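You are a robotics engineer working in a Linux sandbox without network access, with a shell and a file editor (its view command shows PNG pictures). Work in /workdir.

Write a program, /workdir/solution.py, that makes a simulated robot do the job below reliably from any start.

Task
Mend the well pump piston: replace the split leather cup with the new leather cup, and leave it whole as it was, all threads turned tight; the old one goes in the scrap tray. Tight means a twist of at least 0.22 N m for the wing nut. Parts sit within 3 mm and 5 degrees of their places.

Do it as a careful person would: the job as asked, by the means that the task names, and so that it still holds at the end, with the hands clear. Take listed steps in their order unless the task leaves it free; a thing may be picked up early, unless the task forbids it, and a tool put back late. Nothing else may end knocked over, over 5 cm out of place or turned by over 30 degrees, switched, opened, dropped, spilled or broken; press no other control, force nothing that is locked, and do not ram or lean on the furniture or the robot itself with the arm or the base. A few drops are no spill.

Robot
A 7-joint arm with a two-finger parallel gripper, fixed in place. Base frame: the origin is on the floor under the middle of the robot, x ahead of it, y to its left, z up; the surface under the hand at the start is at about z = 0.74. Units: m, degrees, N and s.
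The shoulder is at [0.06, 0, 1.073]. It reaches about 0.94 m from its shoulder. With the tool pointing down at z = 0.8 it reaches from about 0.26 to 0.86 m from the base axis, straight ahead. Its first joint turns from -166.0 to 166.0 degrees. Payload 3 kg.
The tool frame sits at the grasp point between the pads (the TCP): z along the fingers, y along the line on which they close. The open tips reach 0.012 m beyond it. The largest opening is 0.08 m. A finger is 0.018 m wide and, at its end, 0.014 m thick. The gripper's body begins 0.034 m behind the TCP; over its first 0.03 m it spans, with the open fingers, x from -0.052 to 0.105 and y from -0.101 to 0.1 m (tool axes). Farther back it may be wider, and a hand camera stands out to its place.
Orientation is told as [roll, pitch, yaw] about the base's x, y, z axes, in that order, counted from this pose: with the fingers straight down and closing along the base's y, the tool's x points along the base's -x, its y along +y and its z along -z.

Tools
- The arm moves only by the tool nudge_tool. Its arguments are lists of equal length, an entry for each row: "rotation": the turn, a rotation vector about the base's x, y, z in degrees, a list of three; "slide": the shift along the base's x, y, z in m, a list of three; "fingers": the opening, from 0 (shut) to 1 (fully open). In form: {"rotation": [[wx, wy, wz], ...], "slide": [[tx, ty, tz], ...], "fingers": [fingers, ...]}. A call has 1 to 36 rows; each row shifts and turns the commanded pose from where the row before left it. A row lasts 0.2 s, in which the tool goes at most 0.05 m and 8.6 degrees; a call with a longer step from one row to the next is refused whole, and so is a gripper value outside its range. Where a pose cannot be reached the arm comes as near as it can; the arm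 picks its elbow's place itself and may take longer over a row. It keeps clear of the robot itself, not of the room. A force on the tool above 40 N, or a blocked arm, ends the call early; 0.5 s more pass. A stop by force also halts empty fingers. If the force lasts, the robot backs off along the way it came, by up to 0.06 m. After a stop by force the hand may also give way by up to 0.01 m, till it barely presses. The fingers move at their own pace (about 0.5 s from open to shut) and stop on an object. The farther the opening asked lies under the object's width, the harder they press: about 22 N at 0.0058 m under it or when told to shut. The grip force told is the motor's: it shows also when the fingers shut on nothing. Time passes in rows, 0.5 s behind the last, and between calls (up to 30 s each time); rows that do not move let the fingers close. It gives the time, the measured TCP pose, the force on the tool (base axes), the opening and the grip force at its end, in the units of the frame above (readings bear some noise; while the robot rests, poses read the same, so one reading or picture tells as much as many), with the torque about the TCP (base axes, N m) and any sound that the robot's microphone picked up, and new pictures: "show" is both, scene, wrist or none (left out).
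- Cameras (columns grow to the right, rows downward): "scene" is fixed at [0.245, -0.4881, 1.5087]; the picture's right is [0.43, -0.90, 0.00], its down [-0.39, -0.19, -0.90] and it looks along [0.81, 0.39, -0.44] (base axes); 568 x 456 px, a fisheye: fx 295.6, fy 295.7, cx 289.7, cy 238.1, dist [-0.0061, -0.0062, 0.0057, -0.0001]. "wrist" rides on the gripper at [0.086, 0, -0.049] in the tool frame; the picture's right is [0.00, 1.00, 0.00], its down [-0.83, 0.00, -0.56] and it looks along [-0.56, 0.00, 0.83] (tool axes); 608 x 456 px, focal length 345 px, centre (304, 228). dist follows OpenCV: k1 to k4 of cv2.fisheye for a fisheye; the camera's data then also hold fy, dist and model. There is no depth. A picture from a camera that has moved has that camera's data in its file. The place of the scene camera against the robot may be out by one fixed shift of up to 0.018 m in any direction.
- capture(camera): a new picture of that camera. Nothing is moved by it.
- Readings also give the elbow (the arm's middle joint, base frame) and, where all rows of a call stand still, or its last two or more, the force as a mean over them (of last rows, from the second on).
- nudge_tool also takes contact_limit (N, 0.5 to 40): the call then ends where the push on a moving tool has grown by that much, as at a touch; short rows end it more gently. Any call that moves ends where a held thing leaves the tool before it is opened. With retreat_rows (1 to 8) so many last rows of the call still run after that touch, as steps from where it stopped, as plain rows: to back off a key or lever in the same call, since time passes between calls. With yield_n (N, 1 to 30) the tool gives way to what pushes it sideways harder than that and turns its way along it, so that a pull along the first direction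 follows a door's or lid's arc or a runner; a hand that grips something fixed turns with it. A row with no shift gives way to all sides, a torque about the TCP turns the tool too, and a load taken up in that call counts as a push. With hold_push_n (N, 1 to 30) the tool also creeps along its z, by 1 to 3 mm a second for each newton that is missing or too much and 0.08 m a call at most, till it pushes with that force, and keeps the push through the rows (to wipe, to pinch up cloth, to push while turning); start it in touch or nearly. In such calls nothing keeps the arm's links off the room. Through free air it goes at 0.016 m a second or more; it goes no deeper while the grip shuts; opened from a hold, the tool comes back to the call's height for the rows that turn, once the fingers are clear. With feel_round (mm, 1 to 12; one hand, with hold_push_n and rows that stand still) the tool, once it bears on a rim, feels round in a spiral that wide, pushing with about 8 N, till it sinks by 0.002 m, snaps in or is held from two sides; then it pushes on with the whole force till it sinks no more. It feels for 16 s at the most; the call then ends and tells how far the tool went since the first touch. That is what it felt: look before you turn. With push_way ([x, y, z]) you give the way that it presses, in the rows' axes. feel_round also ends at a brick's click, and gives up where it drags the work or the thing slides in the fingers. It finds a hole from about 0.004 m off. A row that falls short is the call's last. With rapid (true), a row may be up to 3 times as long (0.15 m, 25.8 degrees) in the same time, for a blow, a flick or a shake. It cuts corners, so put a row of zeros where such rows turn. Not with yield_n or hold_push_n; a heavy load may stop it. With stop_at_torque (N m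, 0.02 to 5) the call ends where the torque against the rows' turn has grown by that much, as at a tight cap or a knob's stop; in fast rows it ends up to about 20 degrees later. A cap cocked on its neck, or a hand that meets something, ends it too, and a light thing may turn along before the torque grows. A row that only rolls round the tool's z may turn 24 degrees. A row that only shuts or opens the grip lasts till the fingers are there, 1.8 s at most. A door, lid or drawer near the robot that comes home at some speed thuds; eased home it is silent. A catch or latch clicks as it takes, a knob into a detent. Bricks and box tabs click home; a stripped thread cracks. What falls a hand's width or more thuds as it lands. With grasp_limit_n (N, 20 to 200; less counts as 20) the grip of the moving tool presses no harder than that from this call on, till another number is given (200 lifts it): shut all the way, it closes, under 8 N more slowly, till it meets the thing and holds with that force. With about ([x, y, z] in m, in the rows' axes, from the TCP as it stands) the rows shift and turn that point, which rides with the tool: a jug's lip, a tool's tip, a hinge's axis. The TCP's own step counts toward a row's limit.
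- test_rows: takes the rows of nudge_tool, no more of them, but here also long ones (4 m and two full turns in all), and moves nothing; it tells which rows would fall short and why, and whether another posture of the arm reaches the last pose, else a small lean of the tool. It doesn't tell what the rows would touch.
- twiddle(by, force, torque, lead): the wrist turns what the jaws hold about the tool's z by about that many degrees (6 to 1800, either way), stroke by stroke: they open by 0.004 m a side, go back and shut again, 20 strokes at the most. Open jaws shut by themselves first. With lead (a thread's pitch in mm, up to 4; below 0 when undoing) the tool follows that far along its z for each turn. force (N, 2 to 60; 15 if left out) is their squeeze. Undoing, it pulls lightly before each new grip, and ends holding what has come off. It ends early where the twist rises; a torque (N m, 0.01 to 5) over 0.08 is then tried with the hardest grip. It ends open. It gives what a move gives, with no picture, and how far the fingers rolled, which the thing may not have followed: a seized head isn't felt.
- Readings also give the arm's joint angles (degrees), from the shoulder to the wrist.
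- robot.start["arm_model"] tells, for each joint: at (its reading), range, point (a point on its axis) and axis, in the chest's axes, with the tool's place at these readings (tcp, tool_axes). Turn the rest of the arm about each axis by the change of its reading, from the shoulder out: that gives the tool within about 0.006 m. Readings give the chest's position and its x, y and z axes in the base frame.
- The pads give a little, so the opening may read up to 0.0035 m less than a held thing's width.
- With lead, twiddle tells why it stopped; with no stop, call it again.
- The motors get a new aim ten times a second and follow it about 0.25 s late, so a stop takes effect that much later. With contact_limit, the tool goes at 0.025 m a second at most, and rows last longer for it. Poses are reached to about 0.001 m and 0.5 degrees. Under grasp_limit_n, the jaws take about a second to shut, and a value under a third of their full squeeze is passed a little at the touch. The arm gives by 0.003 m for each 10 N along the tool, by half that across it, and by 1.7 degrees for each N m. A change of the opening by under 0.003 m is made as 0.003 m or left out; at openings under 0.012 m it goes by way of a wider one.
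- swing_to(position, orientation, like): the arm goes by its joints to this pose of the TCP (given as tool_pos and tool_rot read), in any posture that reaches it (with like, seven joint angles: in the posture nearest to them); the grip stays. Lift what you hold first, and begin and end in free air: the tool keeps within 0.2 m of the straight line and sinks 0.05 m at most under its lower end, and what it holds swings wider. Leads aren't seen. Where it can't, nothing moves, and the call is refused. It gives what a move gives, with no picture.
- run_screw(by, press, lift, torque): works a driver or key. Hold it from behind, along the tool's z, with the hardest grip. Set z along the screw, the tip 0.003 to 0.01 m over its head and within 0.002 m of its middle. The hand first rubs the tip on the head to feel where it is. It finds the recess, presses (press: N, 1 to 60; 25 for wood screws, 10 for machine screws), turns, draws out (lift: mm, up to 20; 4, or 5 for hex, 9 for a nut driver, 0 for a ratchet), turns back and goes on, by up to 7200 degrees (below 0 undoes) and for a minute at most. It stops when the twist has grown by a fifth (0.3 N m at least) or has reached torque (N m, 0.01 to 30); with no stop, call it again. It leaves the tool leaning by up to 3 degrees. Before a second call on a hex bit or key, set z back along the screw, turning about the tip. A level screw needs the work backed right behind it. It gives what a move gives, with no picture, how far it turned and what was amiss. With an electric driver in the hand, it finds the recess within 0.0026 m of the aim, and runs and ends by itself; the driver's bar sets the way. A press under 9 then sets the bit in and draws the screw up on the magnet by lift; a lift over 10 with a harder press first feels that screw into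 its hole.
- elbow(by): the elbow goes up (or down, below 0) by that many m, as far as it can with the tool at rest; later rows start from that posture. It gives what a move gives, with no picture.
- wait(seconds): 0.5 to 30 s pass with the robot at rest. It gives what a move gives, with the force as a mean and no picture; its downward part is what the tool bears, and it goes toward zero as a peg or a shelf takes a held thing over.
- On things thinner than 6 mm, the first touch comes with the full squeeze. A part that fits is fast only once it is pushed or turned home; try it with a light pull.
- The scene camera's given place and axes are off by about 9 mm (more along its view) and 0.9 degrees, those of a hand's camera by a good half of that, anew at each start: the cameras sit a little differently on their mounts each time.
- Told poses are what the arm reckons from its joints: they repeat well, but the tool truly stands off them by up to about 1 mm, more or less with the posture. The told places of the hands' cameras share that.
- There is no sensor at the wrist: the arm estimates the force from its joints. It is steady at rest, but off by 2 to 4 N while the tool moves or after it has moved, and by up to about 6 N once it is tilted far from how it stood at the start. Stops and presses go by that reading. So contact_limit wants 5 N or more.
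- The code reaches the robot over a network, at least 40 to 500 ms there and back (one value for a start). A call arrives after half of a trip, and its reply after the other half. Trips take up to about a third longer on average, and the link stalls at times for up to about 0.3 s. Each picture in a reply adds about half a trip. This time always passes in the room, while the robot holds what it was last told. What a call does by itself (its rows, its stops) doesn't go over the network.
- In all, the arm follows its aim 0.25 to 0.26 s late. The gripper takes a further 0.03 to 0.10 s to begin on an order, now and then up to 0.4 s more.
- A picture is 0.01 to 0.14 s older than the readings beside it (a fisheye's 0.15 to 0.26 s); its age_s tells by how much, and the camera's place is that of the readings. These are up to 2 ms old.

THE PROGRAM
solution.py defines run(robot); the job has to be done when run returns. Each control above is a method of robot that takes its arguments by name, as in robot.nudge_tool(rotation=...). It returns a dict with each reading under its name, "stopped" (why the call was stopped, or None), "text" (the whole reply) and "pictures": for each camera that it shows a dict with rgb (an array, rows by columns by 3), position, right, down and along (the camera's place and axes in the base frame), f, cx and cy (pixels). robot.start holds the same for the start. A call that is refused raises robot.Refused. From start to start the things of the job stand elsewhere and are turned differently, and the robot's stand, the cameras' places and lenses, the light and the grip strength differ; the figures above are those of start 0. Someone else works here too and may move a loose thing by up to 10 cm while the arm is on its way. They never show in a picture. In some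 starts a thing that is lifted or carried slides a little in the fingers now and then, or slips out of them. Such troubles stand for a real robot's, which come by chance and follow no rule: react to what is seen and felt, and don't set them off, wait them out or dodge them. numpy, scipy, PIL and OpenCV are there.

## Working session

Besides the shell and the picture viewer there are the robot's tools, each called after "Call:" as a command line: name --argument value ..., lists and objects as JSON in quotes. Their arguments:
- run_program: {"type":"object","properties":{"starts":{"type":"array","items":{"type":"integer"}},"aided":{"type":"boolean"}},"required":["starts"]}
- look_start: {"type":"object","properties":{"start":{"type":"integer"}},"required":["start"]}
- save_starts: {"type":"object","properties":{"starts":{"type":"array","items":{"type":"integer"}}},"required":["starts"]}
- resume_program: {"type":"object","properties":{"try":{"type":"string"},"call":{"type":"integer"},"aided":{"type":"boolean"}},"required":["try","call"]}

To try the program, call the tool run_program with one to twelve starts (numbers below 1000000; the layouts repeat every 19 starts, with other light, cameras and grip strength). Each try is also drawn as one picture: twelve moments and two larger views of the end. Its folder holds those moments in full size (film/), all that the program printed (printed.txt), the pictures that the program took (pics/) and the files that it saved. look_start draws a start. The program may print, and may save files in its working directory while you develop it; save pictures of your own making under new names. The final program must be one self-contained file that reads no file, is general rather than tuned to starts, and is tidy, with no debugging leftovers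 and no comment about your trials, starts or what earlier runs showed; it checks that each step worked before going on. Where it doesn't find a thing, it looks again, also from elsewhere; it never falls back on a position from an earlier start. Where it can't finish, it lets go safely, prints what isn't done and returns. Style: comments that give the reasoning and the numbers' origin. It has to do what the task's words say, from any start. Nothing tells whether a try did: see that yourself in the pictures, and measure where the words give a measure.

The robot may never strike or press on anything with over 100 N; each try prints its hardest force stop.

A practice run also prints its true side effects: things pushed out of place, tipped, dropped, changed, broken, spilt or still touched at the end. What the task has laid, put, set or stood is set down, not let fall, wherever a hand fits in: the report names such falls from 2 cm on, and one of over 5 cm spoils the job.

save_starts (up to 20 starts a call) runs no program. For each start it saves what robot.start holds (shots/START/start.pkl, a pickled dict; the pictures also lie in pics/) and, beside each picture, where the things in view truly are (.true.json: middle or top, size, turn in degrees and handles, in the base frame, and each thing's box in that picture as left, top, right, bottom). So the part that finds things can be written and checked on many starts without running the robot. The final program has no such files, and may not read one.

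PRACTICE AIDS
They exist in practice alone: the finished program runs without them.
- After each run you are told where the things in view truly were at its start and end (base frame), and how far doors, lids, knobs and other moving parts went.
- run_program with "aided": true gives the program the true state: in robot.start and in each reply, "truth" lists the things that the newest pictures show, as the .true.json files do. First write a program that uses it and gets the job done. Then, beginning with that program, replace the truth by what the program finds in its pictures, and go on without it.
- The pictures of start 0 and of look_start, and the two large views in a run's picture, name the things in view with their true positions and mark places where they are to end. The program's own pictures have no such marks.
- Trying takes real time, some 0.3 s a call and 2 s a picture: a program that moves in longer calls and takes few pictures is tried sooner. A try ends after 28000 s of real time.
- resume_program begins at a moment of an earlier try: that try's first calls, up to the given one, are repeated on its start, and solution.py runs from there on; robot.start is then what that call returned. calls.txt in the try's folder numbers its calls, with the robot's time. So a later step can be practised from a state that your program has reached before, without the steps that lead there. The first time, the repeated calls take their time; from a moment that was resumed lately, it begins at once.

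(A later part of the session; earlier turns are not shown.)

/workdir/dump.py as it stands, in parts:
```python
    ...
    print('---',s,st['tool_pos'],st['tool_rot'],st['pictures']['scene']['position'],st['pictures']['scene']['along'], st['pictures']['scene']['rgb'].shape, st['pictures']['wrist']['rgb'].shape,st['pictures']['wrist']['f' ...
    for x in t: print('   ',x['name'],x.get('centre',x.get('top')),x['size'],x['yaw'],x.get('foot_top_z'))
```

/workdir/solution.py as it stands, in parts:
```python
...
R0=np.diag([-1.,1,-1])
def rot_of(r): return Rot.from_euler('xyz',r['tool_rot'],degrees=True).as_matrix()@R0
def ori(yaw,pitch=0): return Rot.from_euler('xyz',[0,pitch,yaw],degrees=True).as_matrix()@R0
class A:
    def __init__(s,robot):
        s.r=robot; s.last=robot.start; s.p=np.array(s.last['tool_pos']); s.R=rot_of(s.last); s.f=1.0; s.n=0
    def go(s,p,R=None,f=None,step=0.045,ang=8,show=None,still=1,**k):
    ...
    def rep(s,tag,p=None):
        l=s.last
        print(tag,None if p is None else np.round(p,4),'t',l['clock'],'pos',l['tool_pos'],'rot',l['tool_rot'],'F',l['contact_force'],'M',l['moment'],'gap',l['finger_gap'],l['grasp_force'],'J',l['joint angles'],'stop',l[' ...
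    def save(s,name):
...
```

```bash
cd /workdir; cat > kin.py <<'E'
import pickle,numpy as np
from scipy.spatial.transform import Rotation as Rot
from scipy.optimize import minimize
st=pickle.load(open('shots/0/start.pkl','rb')); M=st['arm_model']
at=np.radians(M['at']); P=np.array(M['point'])+[0,0,1.073]; AX=np.array(M['axis']); AX/=np.linalg.norm(AX,axis=1)[:,None]
rng=np.radians(M['range']); tcp=np.array(M['tcp'])+[0,0,1.073]; TA=np.array(M['tool_axes']).T
def fk(q):
    R=np.eye(3); t=np.zeros(3); ax=[];pt=[]
    for i in range(7):
        ax.append(R@AX[i]); pt.append(R@P[i]+t)
        Ri=Rot.from_rotvec(AX[i]*(q[i]-at[i])).as_matrix()
        t=t+R@(P[i]-Ri@P[i]); R=R@Ri
    p=R@tcp+t; ax=np.array(ax); pt=np.array(pt)
    return p,R@TA,np.vstack([np.cross(ax,p-pt).T,ax.T]),pt
def lean(phi,th):
    return Rot.from_euler('yz',[-th,phi],degrees=True).as_matrix()@np.diag([1.,-1,-1])
def ik(p,R,q0,it=200):
    q=q0.copy(); mid=rng.mean(1); half=(rng[:,1]-rng[:,0])/2
    for k in range(it):
        pp,RR,J,_=fk(q)
        e=np.r_[p-pp,Rot.from_matrix(R@RR.T).as_rotvec()]
        Jp=J.T@np.linalg.inv(J@J.T+1e-4*np.eye(6))
        g=-((q-mid)/half)**7*0.15-0.01*np.r_[0,0,q[2],0,0,0,0]
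        dq=Jp@e+(np.eye(7)-Jp@J)@g*(k<it-10)
        dq*=min(1,0.2/abs(dq).max()); q=np.clip(q+dq,rng[:,0],rng[:,1])
    return q,np.linalg.norm(e[:3]),np.degrees(np.linalg.norm(e[3:]))
if __name__=='__main__':
  for z in (0.76,0.95):
   for r in (0.45,0.55,0.65,0.8,0.87):
    for phi in (0,-30,-60,-90,-120,30,60,90):
        q0=np.radians([0,10,0,115,0,55,np.clip(-(phi+180) if phi<=29 else 180-phi,-200,110)])
        q,e,a=ik(np.array([r,0,z]),lean(phi,45),q0,100)
        mar=np.degrees(np.minimum(q-rng[:,0],rng[:,1]-q))
        print(z,r,phi,np.degrees(q).round(0),'err %.4f %.1f'%(e,a),'margin %.0f j%d'%(mar.min(),mar.argmin()+1))
E
python3 kin.py
```

```text
0.76 0.45 0 [  11.   40.  -10.  171.   -2.  -33. -173.] err 0.1655 42.3 margin 0 j6
0.76 0.45 -30 [   8.   21.   -2.  153. -139.   39.   -6.] err 0.0000 0.0 margin 21 j4
0.76 0.45 -60 [ 18.  23.  -6. 149. -99.  41. -12.] err 0.0000 0.0 margin 25 j4
0.76 0.45 -90 [ 17.  26.  -3. 142. -64.  48. -17.] err 0.0000 0.0 margin 32 j4
0.76 0.45 -120 [ 13.  29.  -2. 133. -38.  57. -16.] err 0.0000 0.0 margin 41 j4
0.76 0.45 30 [ -8.  21.   2. 153. 139.  39.   6.] err 0.0000 0.0 margin 21 j4
0.76 0.45 60 [-17.  23.   6. 149.  99.  41.  12.] err 0.0000 0.0 margin 25 j4
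0.76 0.45 90 [-17.  26.   3. 142.  64.  48.  17.] err 0.0000 0.0 margin 32 j4
0.76 0.55 0 [  11.   43.  -11.  151.   -4.  -33. -170.] err 0.1009 25.7 margin 0 j6
0.76 0.55 -30 [  10.   28.   -7.  136. -135.   31.  -13.] err 0.0000 0.0 margin 29 j5
0.76 0.55 -60 [ 22.  31. -14. 133. -90.  35. -24.] err 0.0000 0.0 margin 41 j4
0.76 0.55 -90 [ 19.  34.  -7. 126. -57.  49. -28.] err 0.0000 0.0 margin 48 j4
0.76 0.55 -120 [ 14.  39.  -3. 114. -34.  64. -24.] err 0.0000 0.0 margin 60 j2
0.76 0.55 30 [ -9.  28.   5. 136. 135.  31.  13.] err 0.0000 0.0 margin 29 j5
0.76 0.55 60 [-21.  30.  13. 133.  91.  35.  24.] err 0.0000 0.0 margin 41 j4
0.76 0.55 90 [-18.  34.   7. 126.  57.  50.  28.] err 0.0000 0.0 margin 48 j4
0.76 0.65 0 [  10.   48.  -12.  132.   -6.  -33. -167.] err 0.0437 11.1 margin 0 j6
0.76 0.65 -30 [  55.   63.  -50.  131.   -6.  -25. -108.] err 0.0000 0.0 margin 8 j6
0.76 0.65 -60 [ 25.  41. -20. 117. -76.  30. -39.] err 0.0000 0.0 margin 57 j4
0.76 0.65 -90 [ 18.  44.  -9. 106. -50.  53. -40.] err 0.0000 0.0 margin 55 j2
0.76 0.65 -120 [ 13.  52.  -4.  89. -31.  74. -32.] err 0.0000 0.0 margin 47 j2
0.76 0.65 30 [-15.  38.  14. 117. 126.  20.  21.] err 0.0000 0.0 margin 38 j5
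0.76 0.65 60 [-23.  40.  18. 117.  77.  32.  38.] err 0.0000 0.0 margin 57 j4
0.76 0.65 90 [-17.  44.   8. 106.  51.  54.  39.] err 0.0000 0.0 margin 55 j2
0.76 0.8 0 [   8.   59.  -13.   99.  -19.  -24. -154.] err 0.0000 0.0 margin 9 j6
0.76 0.8 -30 [ 35.  66. -43.  96. -31.  -7. -93.] err 0.0000 0.0 margin 26 j6
0.76 0.8 -60 [ 19.  58. -18.  85. -53.  35. -64.] err 0.0000 0.0 margin 41 j2
0.76 0.8 -90 [ 14.  68.  -8.  61. -40.  67. -58.] err 0.0000 0.0 margin 31 j2
0.76 0.8 -120 [ 19.  87. -34.  27.  -0.  96. -53.] err 0.0386 0.6 margin 12 j2
0.76 0.8 30 [-18.  57.  25.  88.  83.   7.  58.] err 0.0000 0.0 margin 40 j6
0.76 0.8 60 [-14.  57.  11.  84.  60.  38.  62.] err 0.0000 0.0 margin 42 j2
0.76 0.8 90 [-12.  68.   5.  61.  43.  68.  57.] err 0.0000 0.0 margin 31 j2
0.76 0.87 0 [   0.   68.   -6.   77.  -31.  -11. -147.] err 0.0000 0.0 margin 22 j6
0.76 0.87 -30 [ 20.  69. -30.  75. -37.   6. -97.] err 0.0000 0.0 margin 30 j2
0.76 0.87 -60 [ 13.  71. -13.  59. -46.  43. -77.] err 0.0000 0.0 margin 28 j2
0.76 0.87 -90 [ 21.  89. -40.  29.  -2.  75. -74.] err 0.0347 1.0 margin 10 j2
0.76 0.87 -120 [ 17.  88. -32.  25.  -0.  97. -54.] err 0.1061 2.5 margin 11 j2
0.76 0.87 30 [-2. 65.  4. 71. 76. 18. 80.] err 0.0000 0.0 margin 34 j2
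0.76 0.87 60 [-8. 71.  4. 59. 56. 47. 74.] err 0.0000 0.0 margin 28 j2
0.76 0.87 90 [-21.  89.  40.  29.   2.  75.  74.] err 0.0347 1.1 margin 10 j2
0.95 0.45 0 [ -21.  -10.   19.  174.   -7.  -33. -174.] err 0.0428 3.1 margin 0 j4
0.95 0.45 -30 [ -22.  -21.   20.  163. -106.   14.  -49.] err 0.0000 0.0 margin 11 j4
0.95 0.45 -60 [  6. -16.   6. 160. -70.  44. -52.] err 0.0000 0.0 margin 14 j4
0.95 0.45 -90 [ 12.  -6.   4. 149. -48.  64. -41.] err 0.0000 0.0 margin 25 j4
0.95 0.45 -120 [ 12.   3.   2. 136. -31.  78. -29.] err 0.0000 0.0 margin 38 j4
0.95 0.45 30 [ 15. -20. -13. 164. 106.  16.  50.] err 0.0000 0.0 margin 10 j4
0.95 0.45 60 [ -7. -16.  -5. 160.  70.  44.  52.] err 0.0000 0.0 margin 14 j4
0.95 0.45 90 [-12.  -6.  -4. 149.  48.  64.  41.] err 0.0000 0.0 margin 25 j4
0.95 0.55 0 [  10.    4.  -10.  161.   -1.  -30. -179.] err 0.0000 0.0 margin 3 j6
0.95 0.55 -30 [  -3.   -3.    2.  147. -103.   20.  -55.] err 0.0000 0.0 margin 27 j4
0.95 0.55 -60 [  8.  -0.   1. 143. -71.  44. -54.] err 0.0000 0.0 margin 31 j4
0.95 0.55 -90 [ 13.   8.   0. 131. -49.  65. -45.] err 0.0000 0.0 margin 43 j4
0.95 0.55 -120 [ 12.  17.   0. 116. -32.  82. -33.] err 0.0000 0.0 margin 58 j4
0.95 0.55 30 [  2.  -3.  -0. 147. 103.  21.  55.] err 0.0000 0.0 margin 27 j4
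0.95 0.55 60 [ -8.  -0.  -1. 143.  71.  44.  54.] err 0.0000 0.0 margin 31 j4
0.95 0.55 90 [-13.   8.  -1. 131.  49.  65.  45.] err 0.0000 0.0 margin 43 j4
0.95 0.65 0 [  18.   16.  -22.  142.  -17.  -23. -163.] err 0.0000 0.0 margin 10 j6
0.95 0.65 -30 [  9.  11. -11. 130. -94.  18. -63.] err 0.0000 0.0 margin 44 j4
0.95 0.65 -60 [ 13.  14.  -5. 125. -67.  44. -61.] err 0.0000 0.0 margin 49 j4
0.95 0.65 -90 [ 14.  22.  -3. 111. -47.  67. -51.] err 0.0000 0.0 margin 63 j4
0.95 0.65 -120 [ 12.  32.  -2.  92. -32.  88. -39.] err 0.0000 0.0 margin 67 j2
0.95 0.65 30 [ -6.  11.   8. 130.  94.  19.  63.] err 0.0000 0.0 margin 44 j4
0.95 0.65 60 [-11.  14.   3. 125.  67.  44.  60.] err 0.0000 0.0 margin 49 j4
0.95 0.65 90 [-13.  22.   2. 111.  48.  68.  51.] err 0.0000 0.0 margin 63 j4
0.95 0.8 0 [  -2.   33.   -3.  109.  -35.   -8. -148.] err 0.0000 0.0 margin 25 j6
0.95 0.8 -30 [ 17.  33. -21. 103. -60.  14. -92.] err 0.0000 0.0 margin 47 j6
0.95 0.8 -60 [ 14.  36. -10.  92. -53.  46. -76.] err 0.0000 0.0 margin 63 j2
0.95 0.8 -90 [ 14.  48.  -6.  68. -41.  77. -66.] err 0.0000 0.0 margin 51 j2
0.95 0.8 -120 [ 18.  76. -37.  23.  -2. 110. -61.] err 0.0293 1.0 margin 17 j4
0.95 0.8 30 [  2.  31.  -2. 101.  75.  22.  86.] err 0.0000 0.0 margin 33 j7
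0.95 0.8 60 [-7. 36.  1. 92. 58. 49. 74.] err 0.0000 0.0 margin 45 j7
0.95 0.8 90 [-11.  48.   1.  68.  44.  78.  64.] err 0.0000 0.0 margin 51 j2
0.95 0.87 0 [ -10.   43.    8.   91.  -36.    2. -151.] err 0.0000 0.0 margin 35 j6
0.95 0.87 -30 [  13.   43.  -17.   86.  -44.   18. -107.] err 0.0000 0.0 margin 51 j6
0.95 0.87 -60 [ 13.  49. -10.  70. -45.  51. -86.] err 0.0000 0.0 margin 50 j2
0.95 0.87 -90 [ 20.  78. -44.  25.  -1.  88. -84.] err 0.0197 0.5 margin 19 j4
0.95 0.87 -120 [ 17.  76. -36.  23.  -1. 109. -62.] err 0.0986 3.4 margin 17 j4
0.95 0.87 30 [ 12.  44. -17.  83.  73.  31.  95.] err 0.0000 0.0 margin 24 j7
0.95 0.87 60 [-4. 49. -4. 69. 57. 55. 82.] err 0.0000 0.0 margin 37 j7
0.95 0.87 90 [-20.  78.  44.  25.   2.  88.  84.] err 0.0197 0.5 margin 19 j4
```

```bash
cd /workdir; cat > lib1.py <<'E'
import numpy as np, cv2, pickle
from scipy.spatial.transform import Rotation as Rot
R0=np.diag([-1.,1,-1])
def rot_of(r): return Rot.from_euler('xyz',r['tool_rot'],degrees=True).as_matrix()@R0
def ori(yaw,pitch=0): return Rot.from_euler('xyz',[0,pitch,yaw],degrees=True).as_matrix()@R0
def lean(phi,th=45): return ori(phi+180,th)
class A:
    def __init__(s,robot,f=1.0):
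        s.r=robot; s.last=robot.start; s.f=f; s.n=0
    @property
    def p(s): return np.array(s.last['tool_pos'])
    @property
    def R(s): return rot_of(s.last)
    def sh(s,d=(0,0,0),w=(0,0,0),f=None,step=0.045,ang=8,show=None,still=1,tag='',**k):
        if f is not None: s.f=f
        d=np.array(d,float); w=np.array(w,float)
        n=max(1,int(np.ceil(max(np.linalg.norm(d)/step,np.linalg.norm(w)/ang))))
        rows=[(w/n,d/n)]*n+[(np.zeros(3),np.zeros(3))]*still
        for i in range(0,len(rows),36):
            c=rows[i:i+36]
            kk=dict(k)
            if show and i+36>=len(rows): kk['show']=show
            s.last=s.r.nudge_tool(rotation=[list(map(float,a)) for a,b in c],slide=[list(map(float,b)) for a,b in c],fingers=[s.f]*len(c),**kk)
            if s.last['stopped']: break
        s.rep(tag)
        if show: s.save(tag or 'p')
        return s.last
    def go(s,p,R=None,**k):
        w=np.zeros(3) if R is None else Rot.from_matrix(R@s.R.T).as_rotvec(degrees=True)
        return s.sh(np.array(p)-s.p,w,**k)
    def rep(s,tag):
        l=s.last
        print(tag,'t',l['clock'],l['tool_pos'],l['tool_rot'],'F',l['contact_force'],'M',l['moment'],'g',l['finger_gap'],l['grasp_force'],'' if not l['stopped'] else 'STOP '+str(l['stopped']),[x for x in l['text'].split('\n') if x.split(':')[0] not in ('clock','tool_pos','tool_rot','contact_force','moment','finger_gap','grasp_force','joint angles','elbow','chest position','chest axes','mean force',"joints allow a turn about the tool's z of")] or '')
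    def save(s,name):
        s.n+=1; pickle.dump(s.last,open('%03d_%s.pkl'%(s.n,name),'wb'))
    def tr(s,*names):
        for x in s.last.get('truth',[]):
            if x['name'] in names: print('     TRUE',x['name'],x.get('centre'),x.get('yaw'),'tilt',x.get('tilt'),x.get('foot_top_z'))
E
cat > ex5.py <<'E'
def run(robot):
    a=A(robot)
    X,Y=0.645,0.03
    z=0.904
    for k in range(10):
        a.go([X,Y,z],ori(-90))
        a.sh(f=0.0,still=1,tag='grip')
        z0=a.p[2]
        a.sh([0,0,0.000875],[0,0,180],ang=15,tag='turn')
        z+=0.000875
        a.sh([0,0,0.004],step=0.001,contact_limit=7,show='wrist',tag='pull'); a.tr('wing nut')
        if not a.last['stopped'] and a.p[2]>z0+0.0035: break
        a.go([*a.p[:2],z],tag='relax')
        a.sh(f=1.0,tag='open')
        a.sh(w=[0,0,-180],ang=23)
    a.sh([0,0,0.02],show='wrist',tag='up'); a.tr('wing nut')
E
cat lib1.py ex5.py > solution.py
```

```text
(no output)
```

Call:
resume_program --try "004_start14" --call 68 --aided true

```text
start 14: the program ran to its end; ended at 157 s after 19 calls; force stops 0; side effects: piston nut is still touched; picture: runs/006_start14/film.png
truly, at the start (base frame, m): leather cup middle [0.712, 0.043, 0.749], turned -130.0 degrees; brass spacer middle [0.645, 0.03, 0.832], turned -90.0 degrees; leather cup middle [0.645, 0.03, 0.859], turned -90.0 degrees; piston follower middle [0.645, 0.03, 0.867], turned -90.0 degrees; wing nut middle [0.645, 0.03, 0.893], turned -90.0 degrees; split leather cup middle [0.645, 0.03, 0.819], turned -90.0 degrees; scrap tray top [0.597, -0.159, 0.744], turned -110.0 degrees
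truly, at the end (base frame, m): leather cup middle [0.712, 0.043, 0.749], turned -130.0 degrees; brass spacer middle [0.645, 0.03, 0.832], turned -90.0 degrees; leather cup middle [0.645, 0.03, 0.859], turned -90.0 degrees; piston follower middle [0.645, 0.03, 0.867], turned -90.0 degrees; wing nut middle [0.645, 0.031, 0.928], turned 89.0 degrees; split leather cup middle [0.645, 0.03, 0.819], turned -90.0 degrees; scrap tray top [0.597, -0.159, 0.744], turned -110.0 degrees; scrap tray middle [0.597, -0.159, 0.752], turned -110.0 degrees; leaflet middle [0.937, 0.042, 0.873], turned -78.0 degrees
ed; the commanded pose now lies on the row's line, as far along as the tool got ["stopped in row 4: the force on the tool changed by as much as was asked; the commanded pose now lies on the row's line, as far along as the tool got"]
     TRUE wing nut [0.645, 0.03, 0.902] 89.0 tilt 0 [0.889, 0.915]
relax t 130.8 [0.6447, 0.03, 0.905] [0.2, -0.2, 90.2] F [-1.3, 1.0, -1.8] M [-0.13, -0.3, -0.01] g 0.0232 31.3  
open t 132.5 [0.6452, 0.0302, 0.9052] [0.2, -0.2, 90.2] F [0.2, 0.4, -1.5] M [-0.17, -0.16, 0.09] g 0.08 0.1  
 t 135.0 [0.6459, 0.0295, 0.9047] [0.2, -0.2, -89.9] F [0.7, 0.4, -1.2] M [-0.07, 0.07, 0.07] g 0.08 0.0  
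 t 136.1 [0.6446, 0.0306, 0.9049] [-0.1, 0.2, -89.7] F [-1.6, 0.7, -0.6] M [-0.06, -0.31, -0.11] g 0.08 0.1  
grip t 137.6 [0.6449, 0.0306, 0.9053] [-0.1, 0.2, -89.7] F [0.9, 1.1, -0.8] M [-0.09, -0.21, -0.14] g 0.0232 31.2  
turn t 140.8 [0.6448, 0.0294, 0.9062] [-0.1, 0.1, 90.5] F [0.0, -1.1, -1.8] M [-0.03, -0.16, -0.06] g 0.0232 30.4  
pull t 142.4 [0.6448, 0.0294, 0.9062] [-0.1, 0.1, 90.5] F [0.2, -1.4, -1.4] M [-0.04, -0.16, -0.03] g 0.0232 30.9 STOP stopped in row 4: the force on the tool changed by as much as was asked; the commanded pose now lies on the row's line, as far along as the tool got ["stopped in row 4: the force on the tool changed by as much as was asked; the commanded pose now lies on the row's line, as far along as the tool got"]
     TRUE wing nut [0.645, 0.03, 0.903] -91.0 tilt 0 [0.89, 0.916]
relax t 143.6 [0.6448, 0.0294, 0.9062] [-0.1, 0.1, 90.4] F [0.2, -1.4, -1.4] M [-0.06, -0.13, -0.03] g 0.0232 30.8  
open t 145.1 [0.6447, 0.03, 0.9058] [0.0, 0.1, 90.2] F [-2.4, 0.3, -1.7] M [-0.09, -0.32, -0.05] g 0.0798 0.0  
 t 147.6 [0.6447, 0.0303, 0.9053] [-0.1, 0.1, -90.2] F [-0.8, 1.9, 1.1] M [-0.31, -0.21, 0.02] g 0.0798 0.1  
 t 148.7 [0.6447, 0.0303, 0.9065] [-0.1, 0.1, -89.5] F [-0.9, -0.5, 1.3] M [-0.11, -0.27, 0.09] g 0.0798 0.1  
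grip t 150.2 [0.6447, 0.0303, 0.9064] [-0.1, 0.1, -89.6] F [-0.8, -0.5, 1.2] M [-0.12, -0.27, 0.09] g 0.0232 31.1  
turn t 153.5 [0.6446, 0.03, 0.9069] [0.1, 0.2, 90.5] F [-0.2, -0.2, -1.1] M [-0.02, -0.13, -0.01] g 0.0232 30.9  
pull t 155.2 [0.6451, 0.0303, 0.9113] [0.1, 0.2, 90.4] F [0.1, 0.4, -0.6] M [0.04, -0.18, -0.06] g 0.0232 31.3  
     TRUE wing nut [0.645, 0.031, 0.908] 89.0 tilt 0 [0.895, 0.921]
up t 156.3 [0.6446, 0.0302, 0.9316] [0.1, 0.2, 90.4] F [0.3, 0.5, -3.1] M [-0.06, -0.09, 0.08] g 0.0232 30.9  
     TRUE wing nut [0.645, 0.03, 0.928] 89.0 tilt 0 [0.915, 0.941]
```

```bash
cd /workdir; tail -2 runs/006_start14/calls.txt; cat > ex6.py <<'E'
def run(robot):
    a=A(robot,0.0)
    X,Y=0.645,0.03
    PH=-57; L=lean(PH); u=np.array([np.cos(np.radians(PH)),np.sin(np.radians(PH)),0])
    def down(tag,d):
        a.sh([0,0,-d],step=0.002,contact_limit=6,tag=tag)
    a.sh(show='wrist',tag='nut_held')
    a.go([0.52,0.0,0.93]); a.go([0.52,0.0,0.765]); down('nut_down',0.015)
    a.sh(f=1.0,show='wrist',tag='nut_rel'); a.tr('wing nut')
    a.sh([0,0,0.04],show='wrist',tag='nut_above'); a.tr('wing nut')
    a.sh([0,0,0.15])
    a.go([X,Y,0.93],ori(0),show='wrist',tag='fol_above')
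    a.go([X,Y,0.882],f=0.55,step=0.015)
    a.sh(f=0.0,show='wrist',tag='fol_grip')
    a.sh([0,0,0.06],step=0.005,show='wrist',tag='fol_held'); a.tr('piston follower','leather cup')
    a.go([0.50,0.09,0.94]); a.go([0.50,0.09,0.778]); down('fol_down',0.015)
    a.sh(f=1.0); a.sh([0,0,0.04],show='wrist',tag='fol_tab'); a.tr('piston follower')
    a.sh([0,0,0.15])
    def take(name,zc,lift):
        g=np.array([X,Y,zc])-0.003*L[:,2]
        a.go([g[0],g[1],0.93],L,f=1.0,show='wrist',tag=name+'_above')
        a.go(g,step=0.01,contact_limit=8,tag='desc')
        a.sh(f=0.0,show='wrist',tag=name+'_grip')
        a.sh([0,0,lift],step=0.005,show='wrist',tag=name+'_held'); a.tr('brass spacer','leather cup','split leather cup')
    def put(name,x,y,z):
        a.go([x,y,a.p[2]]); a.go([x,y,z+0.008]); down(name+'_down',0.015)
        a.sh(f=1.0); a.sh([0,0,0.05],show='wrist',tag=name+'_tab'); a.tr('brass spacer','leather cup','split leather cup')
        a.go([x,y,0.95])
    take('cup',0.8645,0.06); put('cup',0.56,0.18,0.7566)
    take('spacer',0.846,0.10); put('spacer',0.55,0.30,0.774)
    take('split',0.8235,0.10)
E
cat lib1.py ex6.py > solution.py
```

```text
86 155.2 s nudge_tool
87 156.3 s nudge_tool
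```

Call:
resume_program --try "006_start14" --call 87 --aided true

```text
start 14: the program ran to its end; ended at 247 s after 41 calls; force stops 0; side effects: piston worn is still touched; picture: runs/007_start14/film.png
truly, at the start (base frame, m): leather cup middle [0.712, 0.043, 0.749], turned -130.0 degrees; brass spacer middle [0.645, 0.03, 0.832], turned -90.0 degrees; leather cup middle [0.645, 0.03, 0.859], turned -90.0 degrees; piston follower middle [0.645, 0.03, 0.867], turned -90.0 degrees; wing nut middle [0.645, 0.03, 0.893], turned -90.0 degrees; split leather cup middle [0.645, 0.03, 0.819], turned -90.0 degrees; scrap tray top [0.597, -0.159, 0.744], turned -110.0 degrees
truly, at the end (base frame, m): leather cup middle [0.712, 0.043, 0.749], turned -130.0 degrees; brass spacer middle [0.552, 0.298, 0.758], turned -90.0 degrees; leather cup middle [0.562, 0.179, 0.749], turned -90.0 degrees; piston follower middle [0.501, 0.091, 0.753], turned -85.0 degrees; wing nut middle [0.521, 0.0, 0.753], turned 89.0 degrees; split leather cup middle [0.646, 0.03, 0.919], turned -90.0 degrees; scrap tray top [0.597, -0.159, 0.744], turned -110.0 degrees; scrap tray middle [0.597, -0.159, 0.752], turned -110.0 degrees; leaflet middle [0.937, 0.042, 0.873], turned -78.0 degrees
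.5] M [-0.08, -0.5, -0.01] g 0.0468 31.7  
spacer_held t 222.4 [0.6437, 0.0323, 0.9482] [0.0, 45.0, 122.9] F [-1.2, -0.6, -4.2] M [0.05, -0.25, -0.1] g 0.0468 31.0  
     TRUE leather cup [0.712, 0.043, 0.749] -130.0 tilt 0 [0.74, 0.758]
     TRUE brass spacer [0.645, 0.03, 0.932] -90.0 tilt 0 [0.914, 0.95]
     TRUE leather cup [0.562, 0.179, 0.749] -90.0 tilt 0 [0.74, 0.758]
     TRUE split leather cup [0.646, 0.03, 0.819] -90.0 tilt 0 [0.81, 0.828]
 t 224.8 [0.5498, 0.2997, 0.9481] [0.1, 45.0, 123.0] F [-1.8, -1.4, -3.9] M [0.08, -0.39, 0.04] g 0.0468 30.9  
 t 226.5 [0.55, 0.3, 0.7817] [0.2, 45.0, 123.3] F [0.3, -0.9, -3.2] M [0.13, -0.15, -0.13] g 0.0468 30.8  
spacer_down t 228.7 [0.5505, 0.2997, 0.774] [0.2, 45.1, 123.4] F [-1.2, -1.9, -1.7] M [0.26, -0.26, 0.11] g 0.0468 31.5 STOP stopped in row 7: the force on the tool changed by as much as was asked; the commanded pose now lies on the row's line, as far along as the tool got ["stopped in row 7: the force on the tool changed by as much as was asked; the commanded pose now lies on the row's line, as far along as the tool got"]
 t 229.9 [0.5506, 0.2997, 0.7741] [0.2, 45.1, 123.3] F [-1.5, -2.3, 0.8] M [0.17, -0.3, 0.08] g 0.08 0.1  
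spacer_tab t 231.2 [0.5505, 0.2996, 0.8242] [0.2, 45.1, 123.3] F [-0.9, -1.0, -0.7] M [0.02, -0.49, -0.09] g 0.08 0.0  
     TRUE leather cup [0.712, 0.043, 0.749] -130.0 tilt 0 [0.74, 0.758]
     TRUE brass spacer [0.552, 0.298, 0.758] -90.0 tilt 0 [0.74, 0.776]
     TRUE leather cup [0.562, 0.179, 0.749] -90.0 tilt 0 [0.74, 0.758]
     TRUE split leather cup [0.646, 0.03, 0.819] -90.0 tilt 0 [0.81, 0.828]
 t 232.8 [0.5494, 0.3005, 0.9499] [0.2, 45.0, 123.3] F [-0.3, -0.9, -0.7] M [-0.07, -0.33, -0.03] g 0.08 0.1  
split_above t 235.1 [0.6441, 0.0307, 0.9296] [0.2, 45.0, 123.3] F [-0.7, -1.7, -1.6] M [-0.06, -0.25, -0.1] g 0.08 0.1  
desc t 240.2 [0.6444, 0.033, 0.8249] [0.2, 45.1, 123.3] F [-2.4, -0.5, -1.5] M [-0.16, -0.45, -0.1] g 0.08 0.1  
split_grip t 242.0 [0.6437, 0.033, 0.8255] [0.1, 45.1, 123.2] F [-1.7, -1.1, 0.4] M [-0.03, -0.2, -0.12] g 0.0556 30.3  
split_held t 247.0 [0.6438, 0.0327, 0.9255] [0.1, 45.1, 123.2] F [-0.6, -1.2, -0.5] M [-0.08, -0.2, -0.16] g 0.0556 31.3  
     TRUE leather cup [0.712, 0.043, 0.749] -130.0 tilt 0 [0.74, 0.758]
     TRUE brass spacer [0.552, 0.298, 0.758] -90.0 tilt 0 [0.74, 0.776]
     TRUE leather cup [0.562, 0.179, 0.749] -90.0 tilt 0 [0.74, 0.758]
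     TRUE split leather cup [0.646, 0.03, 0.919] -90.0 tilt 1 [0.91, 0.929]
```

```bash
cd /workdir; cut -c1-220 runs/007_start14/printed.txt; cat > mp.py <<'E'
import sys,cv2,numpy as np,glob,pickle
out,cols,sc=sys.argv[1],int(sys.argv[2]),float(sys.argv[3])
ims=[]
for f in sys.argv[4:]:
    im=pickle.load(open(f,'rb'))['pictures']['wrist']['rgb'][:,:,::-1]; im=cv2.resize(im,(int(608*sc),int(456*sc)),interpolation=cv2.INTER_CUBIC if sc>1 else cv2.INTER_AREA)
    cv2.putText(im,f.split('/')[-1][:-4],(5,18),0,0.55,(0,255,255),1); ims.append(im)
while len(ims)%cols: ims.append(ims[0]*0)
cv2.imwrite(out,np.vstack([np.hstack(ims[i:i+cols]) for i in range(0,len(ims),cols)]))
E
python3 mp.py a.png 5 0.65 runs/007_start14/*.pkl
```

```text
nut_held t 157.5 [0.6445, 0.0303, 0.9314] [0.1, 0.2, 90.4] F [0.4, 0.6, -3.2] M [-0.07, -0.1, 0.07] g 0.0232 31.3  
 t 159.1 [0.5201, 0.0001, 0.9303] [-0.1, -0.1, 90.4] F [-3.3, 1.3, 1.0] M [-0.2, -0.45, 0.01] g 0.0232 30.9  
 t 160.8 [0.5203, -0.0005, 0.7644] [-0.1, -0.1, 90.4] F [-1.1, 0.5, -1.1] M [0.01, -0.05, 0.21] g 0.0232 30.8  
nut_down t 162.8 [0.5202, -0.0001, 0.7563] [0.0, -0.1, 90.4] F [-1.9, 0.6, 0.1] M [-0.05, -0.25, -0.02] g 0.0232 31.0 STOP stopped in row 7: the force on the tool changed by as much as was asked; the commanded pose now l
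nut_rel t 164.3 [0.5203, -0.0001, 0.7563] [-0.1, -0.1, 90.4] F [-1.9, 0.5, 0.6] M [-0.07, -0.24, -0.04] g 0.08 0.0  
     TRUE wing nut [0.521, 0.0, 0.753] 89.0 tilt 0 [0.74, 0.766]
nut_above t 165.6 [0.5199, -0.0002, 0.7956] [-0.1, -0.1, 90.4] F [-0.8, 0.2, 0.1] M [0.0, -0.27, -0.01] g 0.08 0.1  
     TRUE wing nut [0.521, 0.0, 0.753] 89.0 tilt 0 [0.74, 0.766]
 t 167.3 [0.5198, -0.0003, 0.9456] [-0.1, -0.1, 90.4] F [0.0, -0.2, -1.2] M [-0.07, -0.2, -0.1] g 0.08 0.0  
fol_above t 170.7 [0.6455, 0.0298, 0.93] [0.0, 0.1, -0.2] F [-1.4, 0.5, -0.5] M [-0.16, -0.21, -0.02] g 0.08 0.0  
 t 172.4 [0.6445, 0.0297, 0.8824] [0.0, 0.1, -0.2] F [-0.1, 0.9, -0.7] M [-0.17, -0.18, -0.13] g 0.044 0.0  
fol_grip t 174.2 [0.6446, 0.0297, 0.8826] [-0.1, 0.0, -0.2] F [0.0, 1.3, -0.4] M [-0.21, -0.24, -0.14] g 0.0264 30.8  
fol_held t 177.6 [0.6442, 0.0301, 0.9426] [0.0, 0.0, -0.2] F [-0.5, 2.2, -2.2] M [-0.24, -0.27, -0.05] g 0.0264 31.2  
     TRUE leather cup [0.712, 0.043, 0.749] -130.0 tilt 0 [0.74, 0.758]
     TRUE leather cup [0.645, 0.03, 0.859] -90.0 tilt 0 [0.85, 0.868]
     TRUE piston follower [0.645, 0.03, 0.927] -90.0 tilt 0 [0.914, 0.94]
 t 179.3 [0.5009, 0.0892, 0.9398] [0.0, 0.1, -0.1] F [-0.3, 0.5, -1.0] M [0.03, -0.15, -0.07] g 0.0264 30.9  
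 t 181.0 [0.4996, 0.0903, 0.7777] [0.0, 0.0, -0.2] F [-0.2, -0.4, -2.2] M [-0.04, -0.33, -0.1] g 0.0264 30.2  
fol_down t 183.1 [0.4997, 0.0907, 0.77] [0.0, 0.0, -0.2] F [-1.3, 1.3, 1.0] M [0.22, -0.4, 0.05] g 0.0264 31.0 STOP stopped in row 7: the force on the tool changed by as much as was asked; the commanded pose now lies on 
 t 184.6 [0.4997, 0.0907, 0.77] [0.0, 0.0, -0.2] F [-1.2, 1.3, 0.7] M [0.23, -0.37, 0.06] g 0.0796 0.1  
fol_tab t 185.7 [0.4998, 0.0909, 0.8099] [0.0, 0.0, -0.2] F [-1.5, 1.5, -0.4] M [-0.13, -0.17, -0.04] g 0.0796 0.1  
     TRUE piston follower [0.501, 0.091, 0.753] -85.0 tilt 0 [0.74, 0.766]
 t 187.4 [0.4995, 0.0907, 0.9596] [0.0, 0.0, -0.2] F [0.7, 2.6, -2.1] M [-0.26, -0.18, 0.08] g 0.0796 0.1  
cup_above t 191.5 [0.6435, 0.0317, 0.9311] [0.1, 45.0, 123.1] F [-0.2, -2.4, -1.1] M [0.11, -0.18, -0.1] g 0.0796 0.0  
desc t 195.1 [0.6437, 0.0314, 0.8668] [0.0, 45.0, 122.9] F [-1.9, -0.2, 1.1] M [0.15, -0.15, -0.07] g 0.0796 0.0  
cup_grip t 196.9 [0.6436, 0.0314, 0.8666] [0.0, 45.0, 122.9] F [-1.9, -0.3, 1.2] M [0.16, -0.14, -0.08] g 0.0556 31.1  
cup_held t 200.3 [0.6438, 0.0309, 0.9265] [0.0, 45.0, 122.9] F [-0.7, -2.6, -0.2] M [0.02, -0.35, -0.07] g 0.0556 31.2  
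     TRUE leather cup [0.712, 0.043, 0.749] -130.0 tilt 0 [0.74, 0.758]
     TRUE brass spacer [0.645, 0.03, 0.832] -90.0 tilt 0 [0.814, 0.85]
     TRUE leather cup [0.645, 0.03, 0.919] -90.0 tilt 0 [0.91, 0.928]
     TRUE split leather cup [0.645, 0.03, 0.819] -90.0 tilt 0 [0.81, 0.828]
 t 202.2 [0.56, 0.1805, 0.9265] [0.0, 45.0, 123.0] F [-0.5, -1.6, 0.1] M [0.17, -0.23, -0.01] g 0.0556 30.7  
 t 203.9 [0.5599, 0.1806, 0.7649] [0.0, 45.0, 123.0] F [-2.0, -1.7, -2.3] M [-0.04, -0.51, -0.02] g 0.0556 31.4  
cup_down t 205.9 [0.5606, 0.18, 0.7566] [0.0, 45.0, 122.9] F [-0.7, -1.2, 0.7] M [0.17, -0.2, -0.2] g 0.0556 31.0 STOP stopped in row 7: the force on the tool changed by as much as was asked; the commanded pose now lies 
 t 207.2 [0.5606, 0.18, 0.7566] [0.0, 45.0, 122.9] F [-0.4, -1.4, 0.1] M [0.2, -0.19, -0.2] g 0.0796 0.1  
cup_tab t 208.5 [0.5605, 0.1802, 0.8063] [0.0, 45.0, 122.9] F [-1.0, -2.1, -0.9] M [0.06, -0.48, 0.06] g 0.0796 0.1  
     TRUE leather cup [0.712, 0.043, 0.749] -130.0 tilt 0 [0.74, 0.758]
     TRUE brass spacer [0.645, 0.03, 0.832] -90.0 tilt 0 [0.814, 0.85]
     TRUE leather cup [0.562, 0.179, 0.749] -90.0 tilt 0 [0.74, 0.758]
     TRUE split leather cup [0.645, 0.03, 0.819] -90.0 tilt 0 [0.81, 0.828]
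 t 210.2 [0.5591, 0.18, 0.95] [0.0, 45.0, 122.9] F [-0.4, -0.8, -2.1] M [-0.05, -0.34, -0.05] g 0.0796 0.1  
spacer_above t 211.9 [0.6447, 0.031, 0.9302] [0.0, 44.9, 122.9] F [-0.9, 1.1, 0.8] M [0.02, -0.14, -0.13] g 0.0796 0.1  
desc t 216.1 [0.6438, 0.0324, 0.8477] [0.0, 45.0, 122.9] F [-2.4, -1.9, 1.3] M [-0.09, -0.42, 0.05] g 0.0796 0.1  
spacer_grip t 217.4 [0.6438, 0.0325, 0.8477] [0.0, 45.0, 123.0] F [-1.6, -1.0, 0.5] M [-0.08, -0.5, -0.01] g 0.0468 31.7  
spacer_held t 222.4 [0.6437, 0.0323, 0.9482] [0.0, 45.0, 122.9] F [-1.2, -0.6, -4.2] M [0.05, -0.25, -0.1] g 0.0468 31.0  
     TRUE leather cup [0.712, 0.043, 0.749] -130.0 tilt 0 [0.74, 0.758]
     TRUE brass spacer [0.645, 0.03, 0.932] -90.0 tilt 0 [0.914, 0.95]
     TRUE leather cup [0.562, 0.179, 0.749] -90.0 tilt 0 [0.74, 0.758]
     TRUE split leather cup [0.646, 0.03, 0.819] -90.0 tilt 0 [0.81, 0.828]
 t 224.8 [0.5498, 0.2997, 0.9481] [0.1, 45.0, 123.0] F [-1.8, -1.4, -3.9] M [0.08, -0.39, 0.04] g 0.0468 30.9  
 t 226.5 [0.55, 0.3, 0.7817] [0.2, 45.0, 123.3] F [0.3, -0.9, -3.2] M [0.13, -0.15, -0.13] g 0.0468 30.8  
spacer_down t 228.7 [0.5505, 0.2997, 0.774] [0.2, 45.1, 123.4] F [-1.2, -1.9, -1.7] M [0.26, -0.26, 0.11] g 0.0468 31.5 STOP stopped in row 7: the force on the tool changed by as much as was asked; the commanded pose now
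 t 229.9 [0.5506, 0.2997, 0.7741] [0.2, 45.1, 123.3] F [-1.5, -2.3, 0.8] M [0.17, -0.3, 0.08] g 0.08 0.1  
spacer_tab t 231.2 [0.5505, 0.2996, 0.8242] [0.2, 45.1, 123.3] F [-0.9, -1.0, -0.7] M [0.02, -0.49, -0.09] g 0.08 0.0  
     TRUE leather cup [0.712, 0.043, 0.749] -130.0 tilt 0 [0.74, 0.758]
     TRUE brass spacer [0.552, 0.298, 0.758] -90.0 tilt 0 [0.74, 0.776]
     TRUE leather cup [0.562, 0.179, 0.749] -90.0 tilt 0 [0.74, 0.758]
     TRUE split leather cup [0.646, 0.03, 0.819] -90.0 tilt 0 [0.81, 0.828]
 t 232.8 [0.5494, 0.3005, 0.9499] [0.2, 45.0, 123.3] F [-0.3, -0.9, -0.7] M [-0.07, -0.33, -0.03] g 0.08 0.1  
split_above t 235.1 [0.6441, 0.0307, 0.9296] [0.2, 45.0, 123.3] F [-0.7, -1.7, -1.6] M [-0.06, -0.25, -0.1] g 0.08 0.1  
desc t 240.2 [0.6444, 0.033, 0.8249] [0.2, 45.1, 123.3] F [-2.4, -0.5, -1.5] M [-0.16, -0.45, -0.1] g 0.08 0.1  
split_grip t 242.0 [0.6437, 0.033, 0.8255] [0.1, 45.1, 123.2] F [-1.7, -1.1, 0.4] M [-0.03, -0.2, -0.12] g 0.0556 30.3  
split_held t 247.0 [0.6438, 0.0327, 0.9255] [0.1, 45.1, 123.2] F [-0.6, -1.2, -0.5] M [-0.08, -0.2, -0.16] g 0.0556 31.3  
     TRUE leather cup [0.712, 0.043, 0.749] -130.0 tilt 0 [0.74, 0.758]
     TRUE brass spacer [0.552, 0.298, 0.758] -90.0 tilt 0 [0.74, 0.776]
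     TRUE leather cup [0.562, 0.179, 0.749] -90.0 tilt 0 [0.74, 0.758]
     TRUE split leather cup [0.646, 0.03, 0.919] -90.0 tilt 1 [0.91, 0.929]
```

View /workdir/a.png

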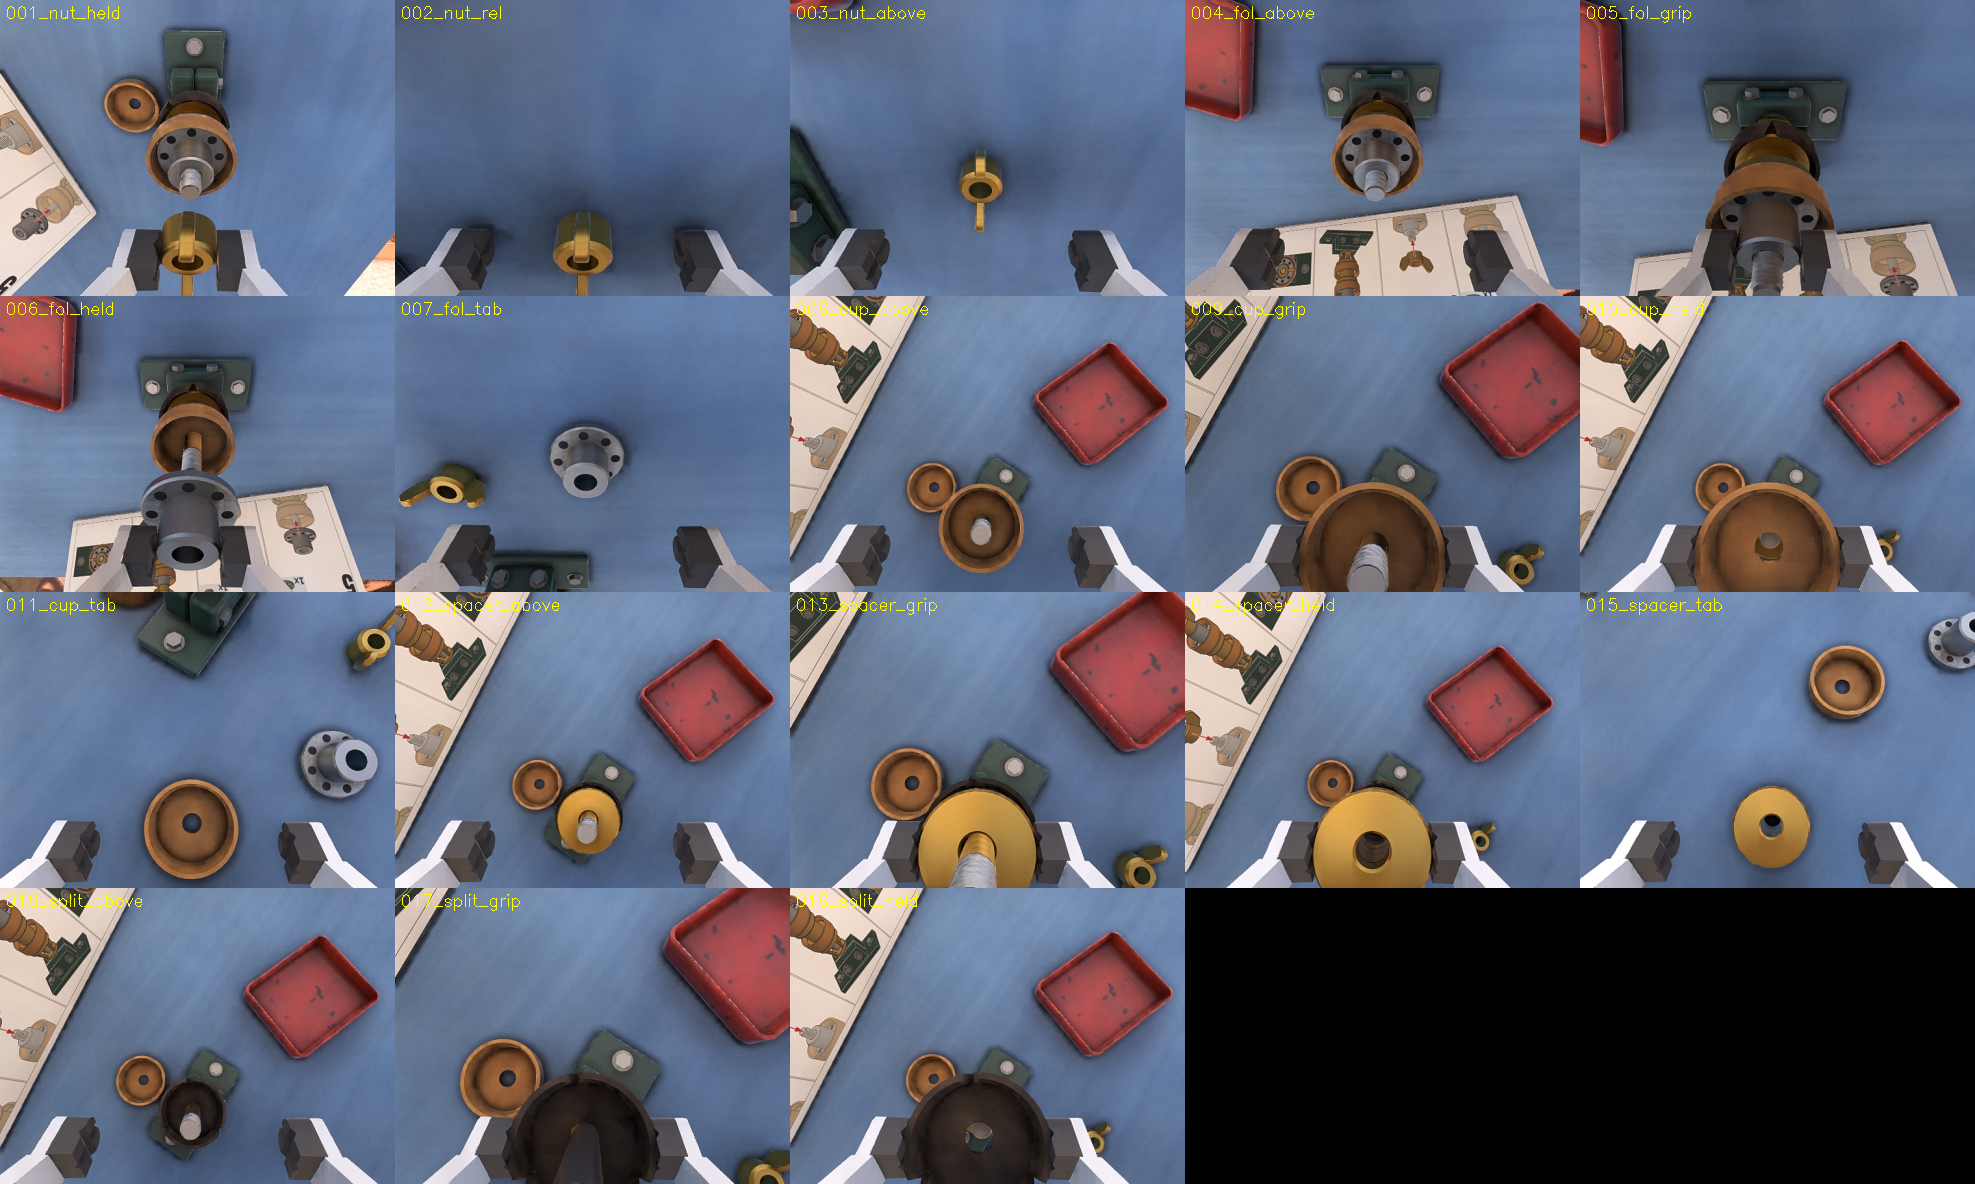

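```bash
cd /workdir; python3 - <<'E'
s=open('lib1.py').read()
s=s.replace("'' if not l['stopped'] else 'STOP '+str(l['stopped']),[x for","'' if not l['stopped'] else 'STOP',[x[:110] for").replace("if x.split(':')[0] not in","if 'changed by as much' not in x and x.split(':')[0] not in")
s=s.replace("        l=s.last\n        print(tag","        l=s.last\n        if tag: print(tag")
open('lib1.py','w').write(s)
E
tail -1 runs/007_start14/calls.txt; cat > ex7.py <<'E'
def run(robot):
    a=A(robot,0.0)
    PH=-57; L=lean(PH); u=np.array([np.cos(np.radians(PH)),np.sin(np.radians(PH)),0]); v=np.array([-u[1],u[0],0])
    c=np.array([0.6437,0.033,0.8255+0.089])
    for du,dv in [(0,0),(1,0),(-1,0),(0,1),(0,-1),(2,0),(-2,0),(0,2),(0,-2),(3,0),(-3,0),(0,3),(0,-3),(0,0)]:
        a.go(c+(du*u+dv*v)/1000+[0,0,0.005]); a.go(c+(du*u+dv*v)/1000)
        e=a.p-c
        a.sh([0,0,-0.02],step=0.002,contact_limit=8)
        e2=a.p-c
        print(du,dv,'start %.1f %.1f end %.1f %.1f bottom %.4f'%(e@u*1e3,e@v*1e3,e2@u*1e3,e2@v*1e3,a.p[2]-0.0155),a.last['contact_force'],bool(a.last['stopped']))
        a.sh([0,0,c[2]-a.p[2]],step=0.004)
    a.sh(show='wrist'); a.tr('split leather cup')
    a.go(c+[0,0,0.04])
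    a.go([0.597+0.01*u[0],-0.159+0.01*u[1],0.955]); a.go([*a.p[:2],0.79],show='wrist',tag='tray')
    a.sh([0,0,-0.04],step=0.003,contact_limit=6,show='wrist',tag='traydown'); a.tr('split leather cup','scrap tray')
    a.sh(f=0.85,show='wrist',tag='trayopen'); a.tr('split leather cup','scrap tray')
    a.sh([0,0,0.05],show='wrist',tag='trayup'); a.tr('split leather cup','scrap tray')
    a.go([*a.p[:2],0.955])
E
cat lib1.py ex7.py > solution.py
```

```text
128 247.0 s nudge_tool
```

Call:
resume_program --try "007_start14" --call 128 --aided true

```text
start 14: the program ran to its end; ended at 349 s after 64 calls; force stops 0; side effects: none; picture: runs/008_start14/film.png
truly, at the start (base frame, m): leather cup middle [0.712, 0.043, 0.749], turned -130.0 degrees; brass spacer middle [0.645, 0.03, 0.832], turned -90.0 degrees; leather cup middle [0.645, 0.03, 0.859], turned -90.0 degrees; piston follower middle [0.645, 0.03, 0.867], turned -90.0 degrees; wing nut middle [0.645, 0.03, 0.893], turned -90.0 degrees; split leather cup middle [0.645, 0.03, 0.819], turned -90.0 degrees; scrap tray top [0.597, -0.159, 0.744], turned -110.0 degrees
truly, at the end (base frame, m): leather cup middle [0.712, 0.043, 0.749], turned -130.0 degrees; brass spacer middle [0.552, 0.298, 0.758], turned -90.0 degrees; leather cup middle [0.562, 0.179, 0.749], turned -90.0 degrees; piston follower middle [0.501, 0.091, 0.753], turned -90.0 degrees; wing nut middle [0.521, 0.0, 0.753], turned 89.0 degrees; split leather cup middle [0.604, -0.169, 0.753], turned -89.0 degrees; scrap tray top [0.597, -0.159, 0.744], turned -110.0 degrees; scrap tray middle [0.597, -0.159, 0.752], turned -110.0 degrees; leaflet middle [0.937, 0.042, 0.873], turned -78.0 degrees
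0 0 start -0.7 -0.7 end -0.1 -0.4 bottom 0.8792 [-0.4, -1.5, 0.3] False
1 0 start 0.9 -0.5 end 1.1 0.0 bottom 0.8783 [1.8, 0.2, -0.9] False
-1 0 start -1.5 0.0 end -0.8 -0.1 bottom 0.8916 [-1.4, -2.4, 0.7] True
0 1 start -0.2 0.8 end 0.2 0.5 bottom 0.8911 [-1.3, -2.5, -0.3] True
0 -1 start 0.2 -1.6 end 0.2 -1.2 bottom 0.8790 [-0.8, -1.8, 1.2] False
2 0 start 2.1 -0.1 end 1.7 0.2 bottom 0.8909 [-2.0, -1.3, -0.7] True
-2 0 start -2.7 -0.1 end -2.7 -0.0 bottom 0.8925 [0.4, -1.7, -1.3] True
0 2 start -0.3 1.5 end 0.1 1.1 bottom 0.8915 [-1.8, -1.1, -0.4] True
0 -2 start 0.1 -2.3 end 0.3 -1.3 bottom 0.8795 [1.7, -0.2, -1.7] False
3 0 start 2.3 -0.7 end 2.9 0.0 bottom 0.8915 [-1.4, -1.0, 1.2] True
-3 0 start -2.6 -0.2 end -2.6 -0.5 bottom 0.8926 [-0.5, -0.7, 0.7] True
0 3 start -0.0 3.2 end 0.2 3.1 bottom 0.8924 [-0.8, 0.2, -0.7] True
0 -3 start -0.8 -3.1 end -0.9 -3.4 bottom 0.8926 [-0.7, -0.4, 0.2] True
0 0 start -0.5 0.1 end 0.2 -0.0 bottom 0.8788 [-1.7, -1.1, -0.2] False
     TRUE split leather cup [0.645, 0.031, 0.909] -89.0 tilt 0 [0.9, 0.919]
tray t 341.3 [0.6024, -0.1671, 0.7897] [0.0, 45.0, 123.0] F [-0.5, -1.0, 0.0] M [-0.27, -0.07, -0.05] g 0.0556 31.2  
traydown t 344.1 [0.6027, -0.167, 0.7689] [0.1, 44.6, 123.2] F [-1.6, -3.0, 2.3] M [0.21, -0.12, 0.07] g 0.0556 30.9 STOP 
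     TRUE split leather cup [0.604, -0.169, 0.763] -89.0 tilt 1 [0.754, 0.773]
     TRUE scrap tray None -110.0 tilt None None
     TRUE scrap tray [0.597, -0.159, 0.752] -110.0 tilt 0 [0.74, 0.765]
trayopen t 345.3 [0.6026, -0.1669, 0.769] [0.1, 44.8, 123.2] F [-0.2, -2.8, 1.7] M [0.19, -0.14, -0.05] g 0.0676 0.1  
     TRUE split leather cup [0.604, -0.169, 0.753] -89.0 tilt 0 [0.744, 0.762]
     TRUE scrap tray None -110.0 tilt None None
     TRUE scrap tray [0.597, -0.159, 0.752] -110.0 tilt 0 [0.74, 0.765]
trayup t 346.7 [0.6027, -0.1673, 0.8185] [0.1, 45.1, 123.2] F [-2.3, -1.3, -0.9] M [-0.04, -0.26, -0.13] g 0.0676 0.1  
     TRUE split leather cup [0.604, -0.169, 0.753] -89.0 tilt 0 [0.744, 0.762]
     TRUE scrap tray None -110.0 tilt None None
     TRUE scrap tray [0.597, -0.159, 0.752] -110.0 tilt 0 [0.74, 0.765]
```

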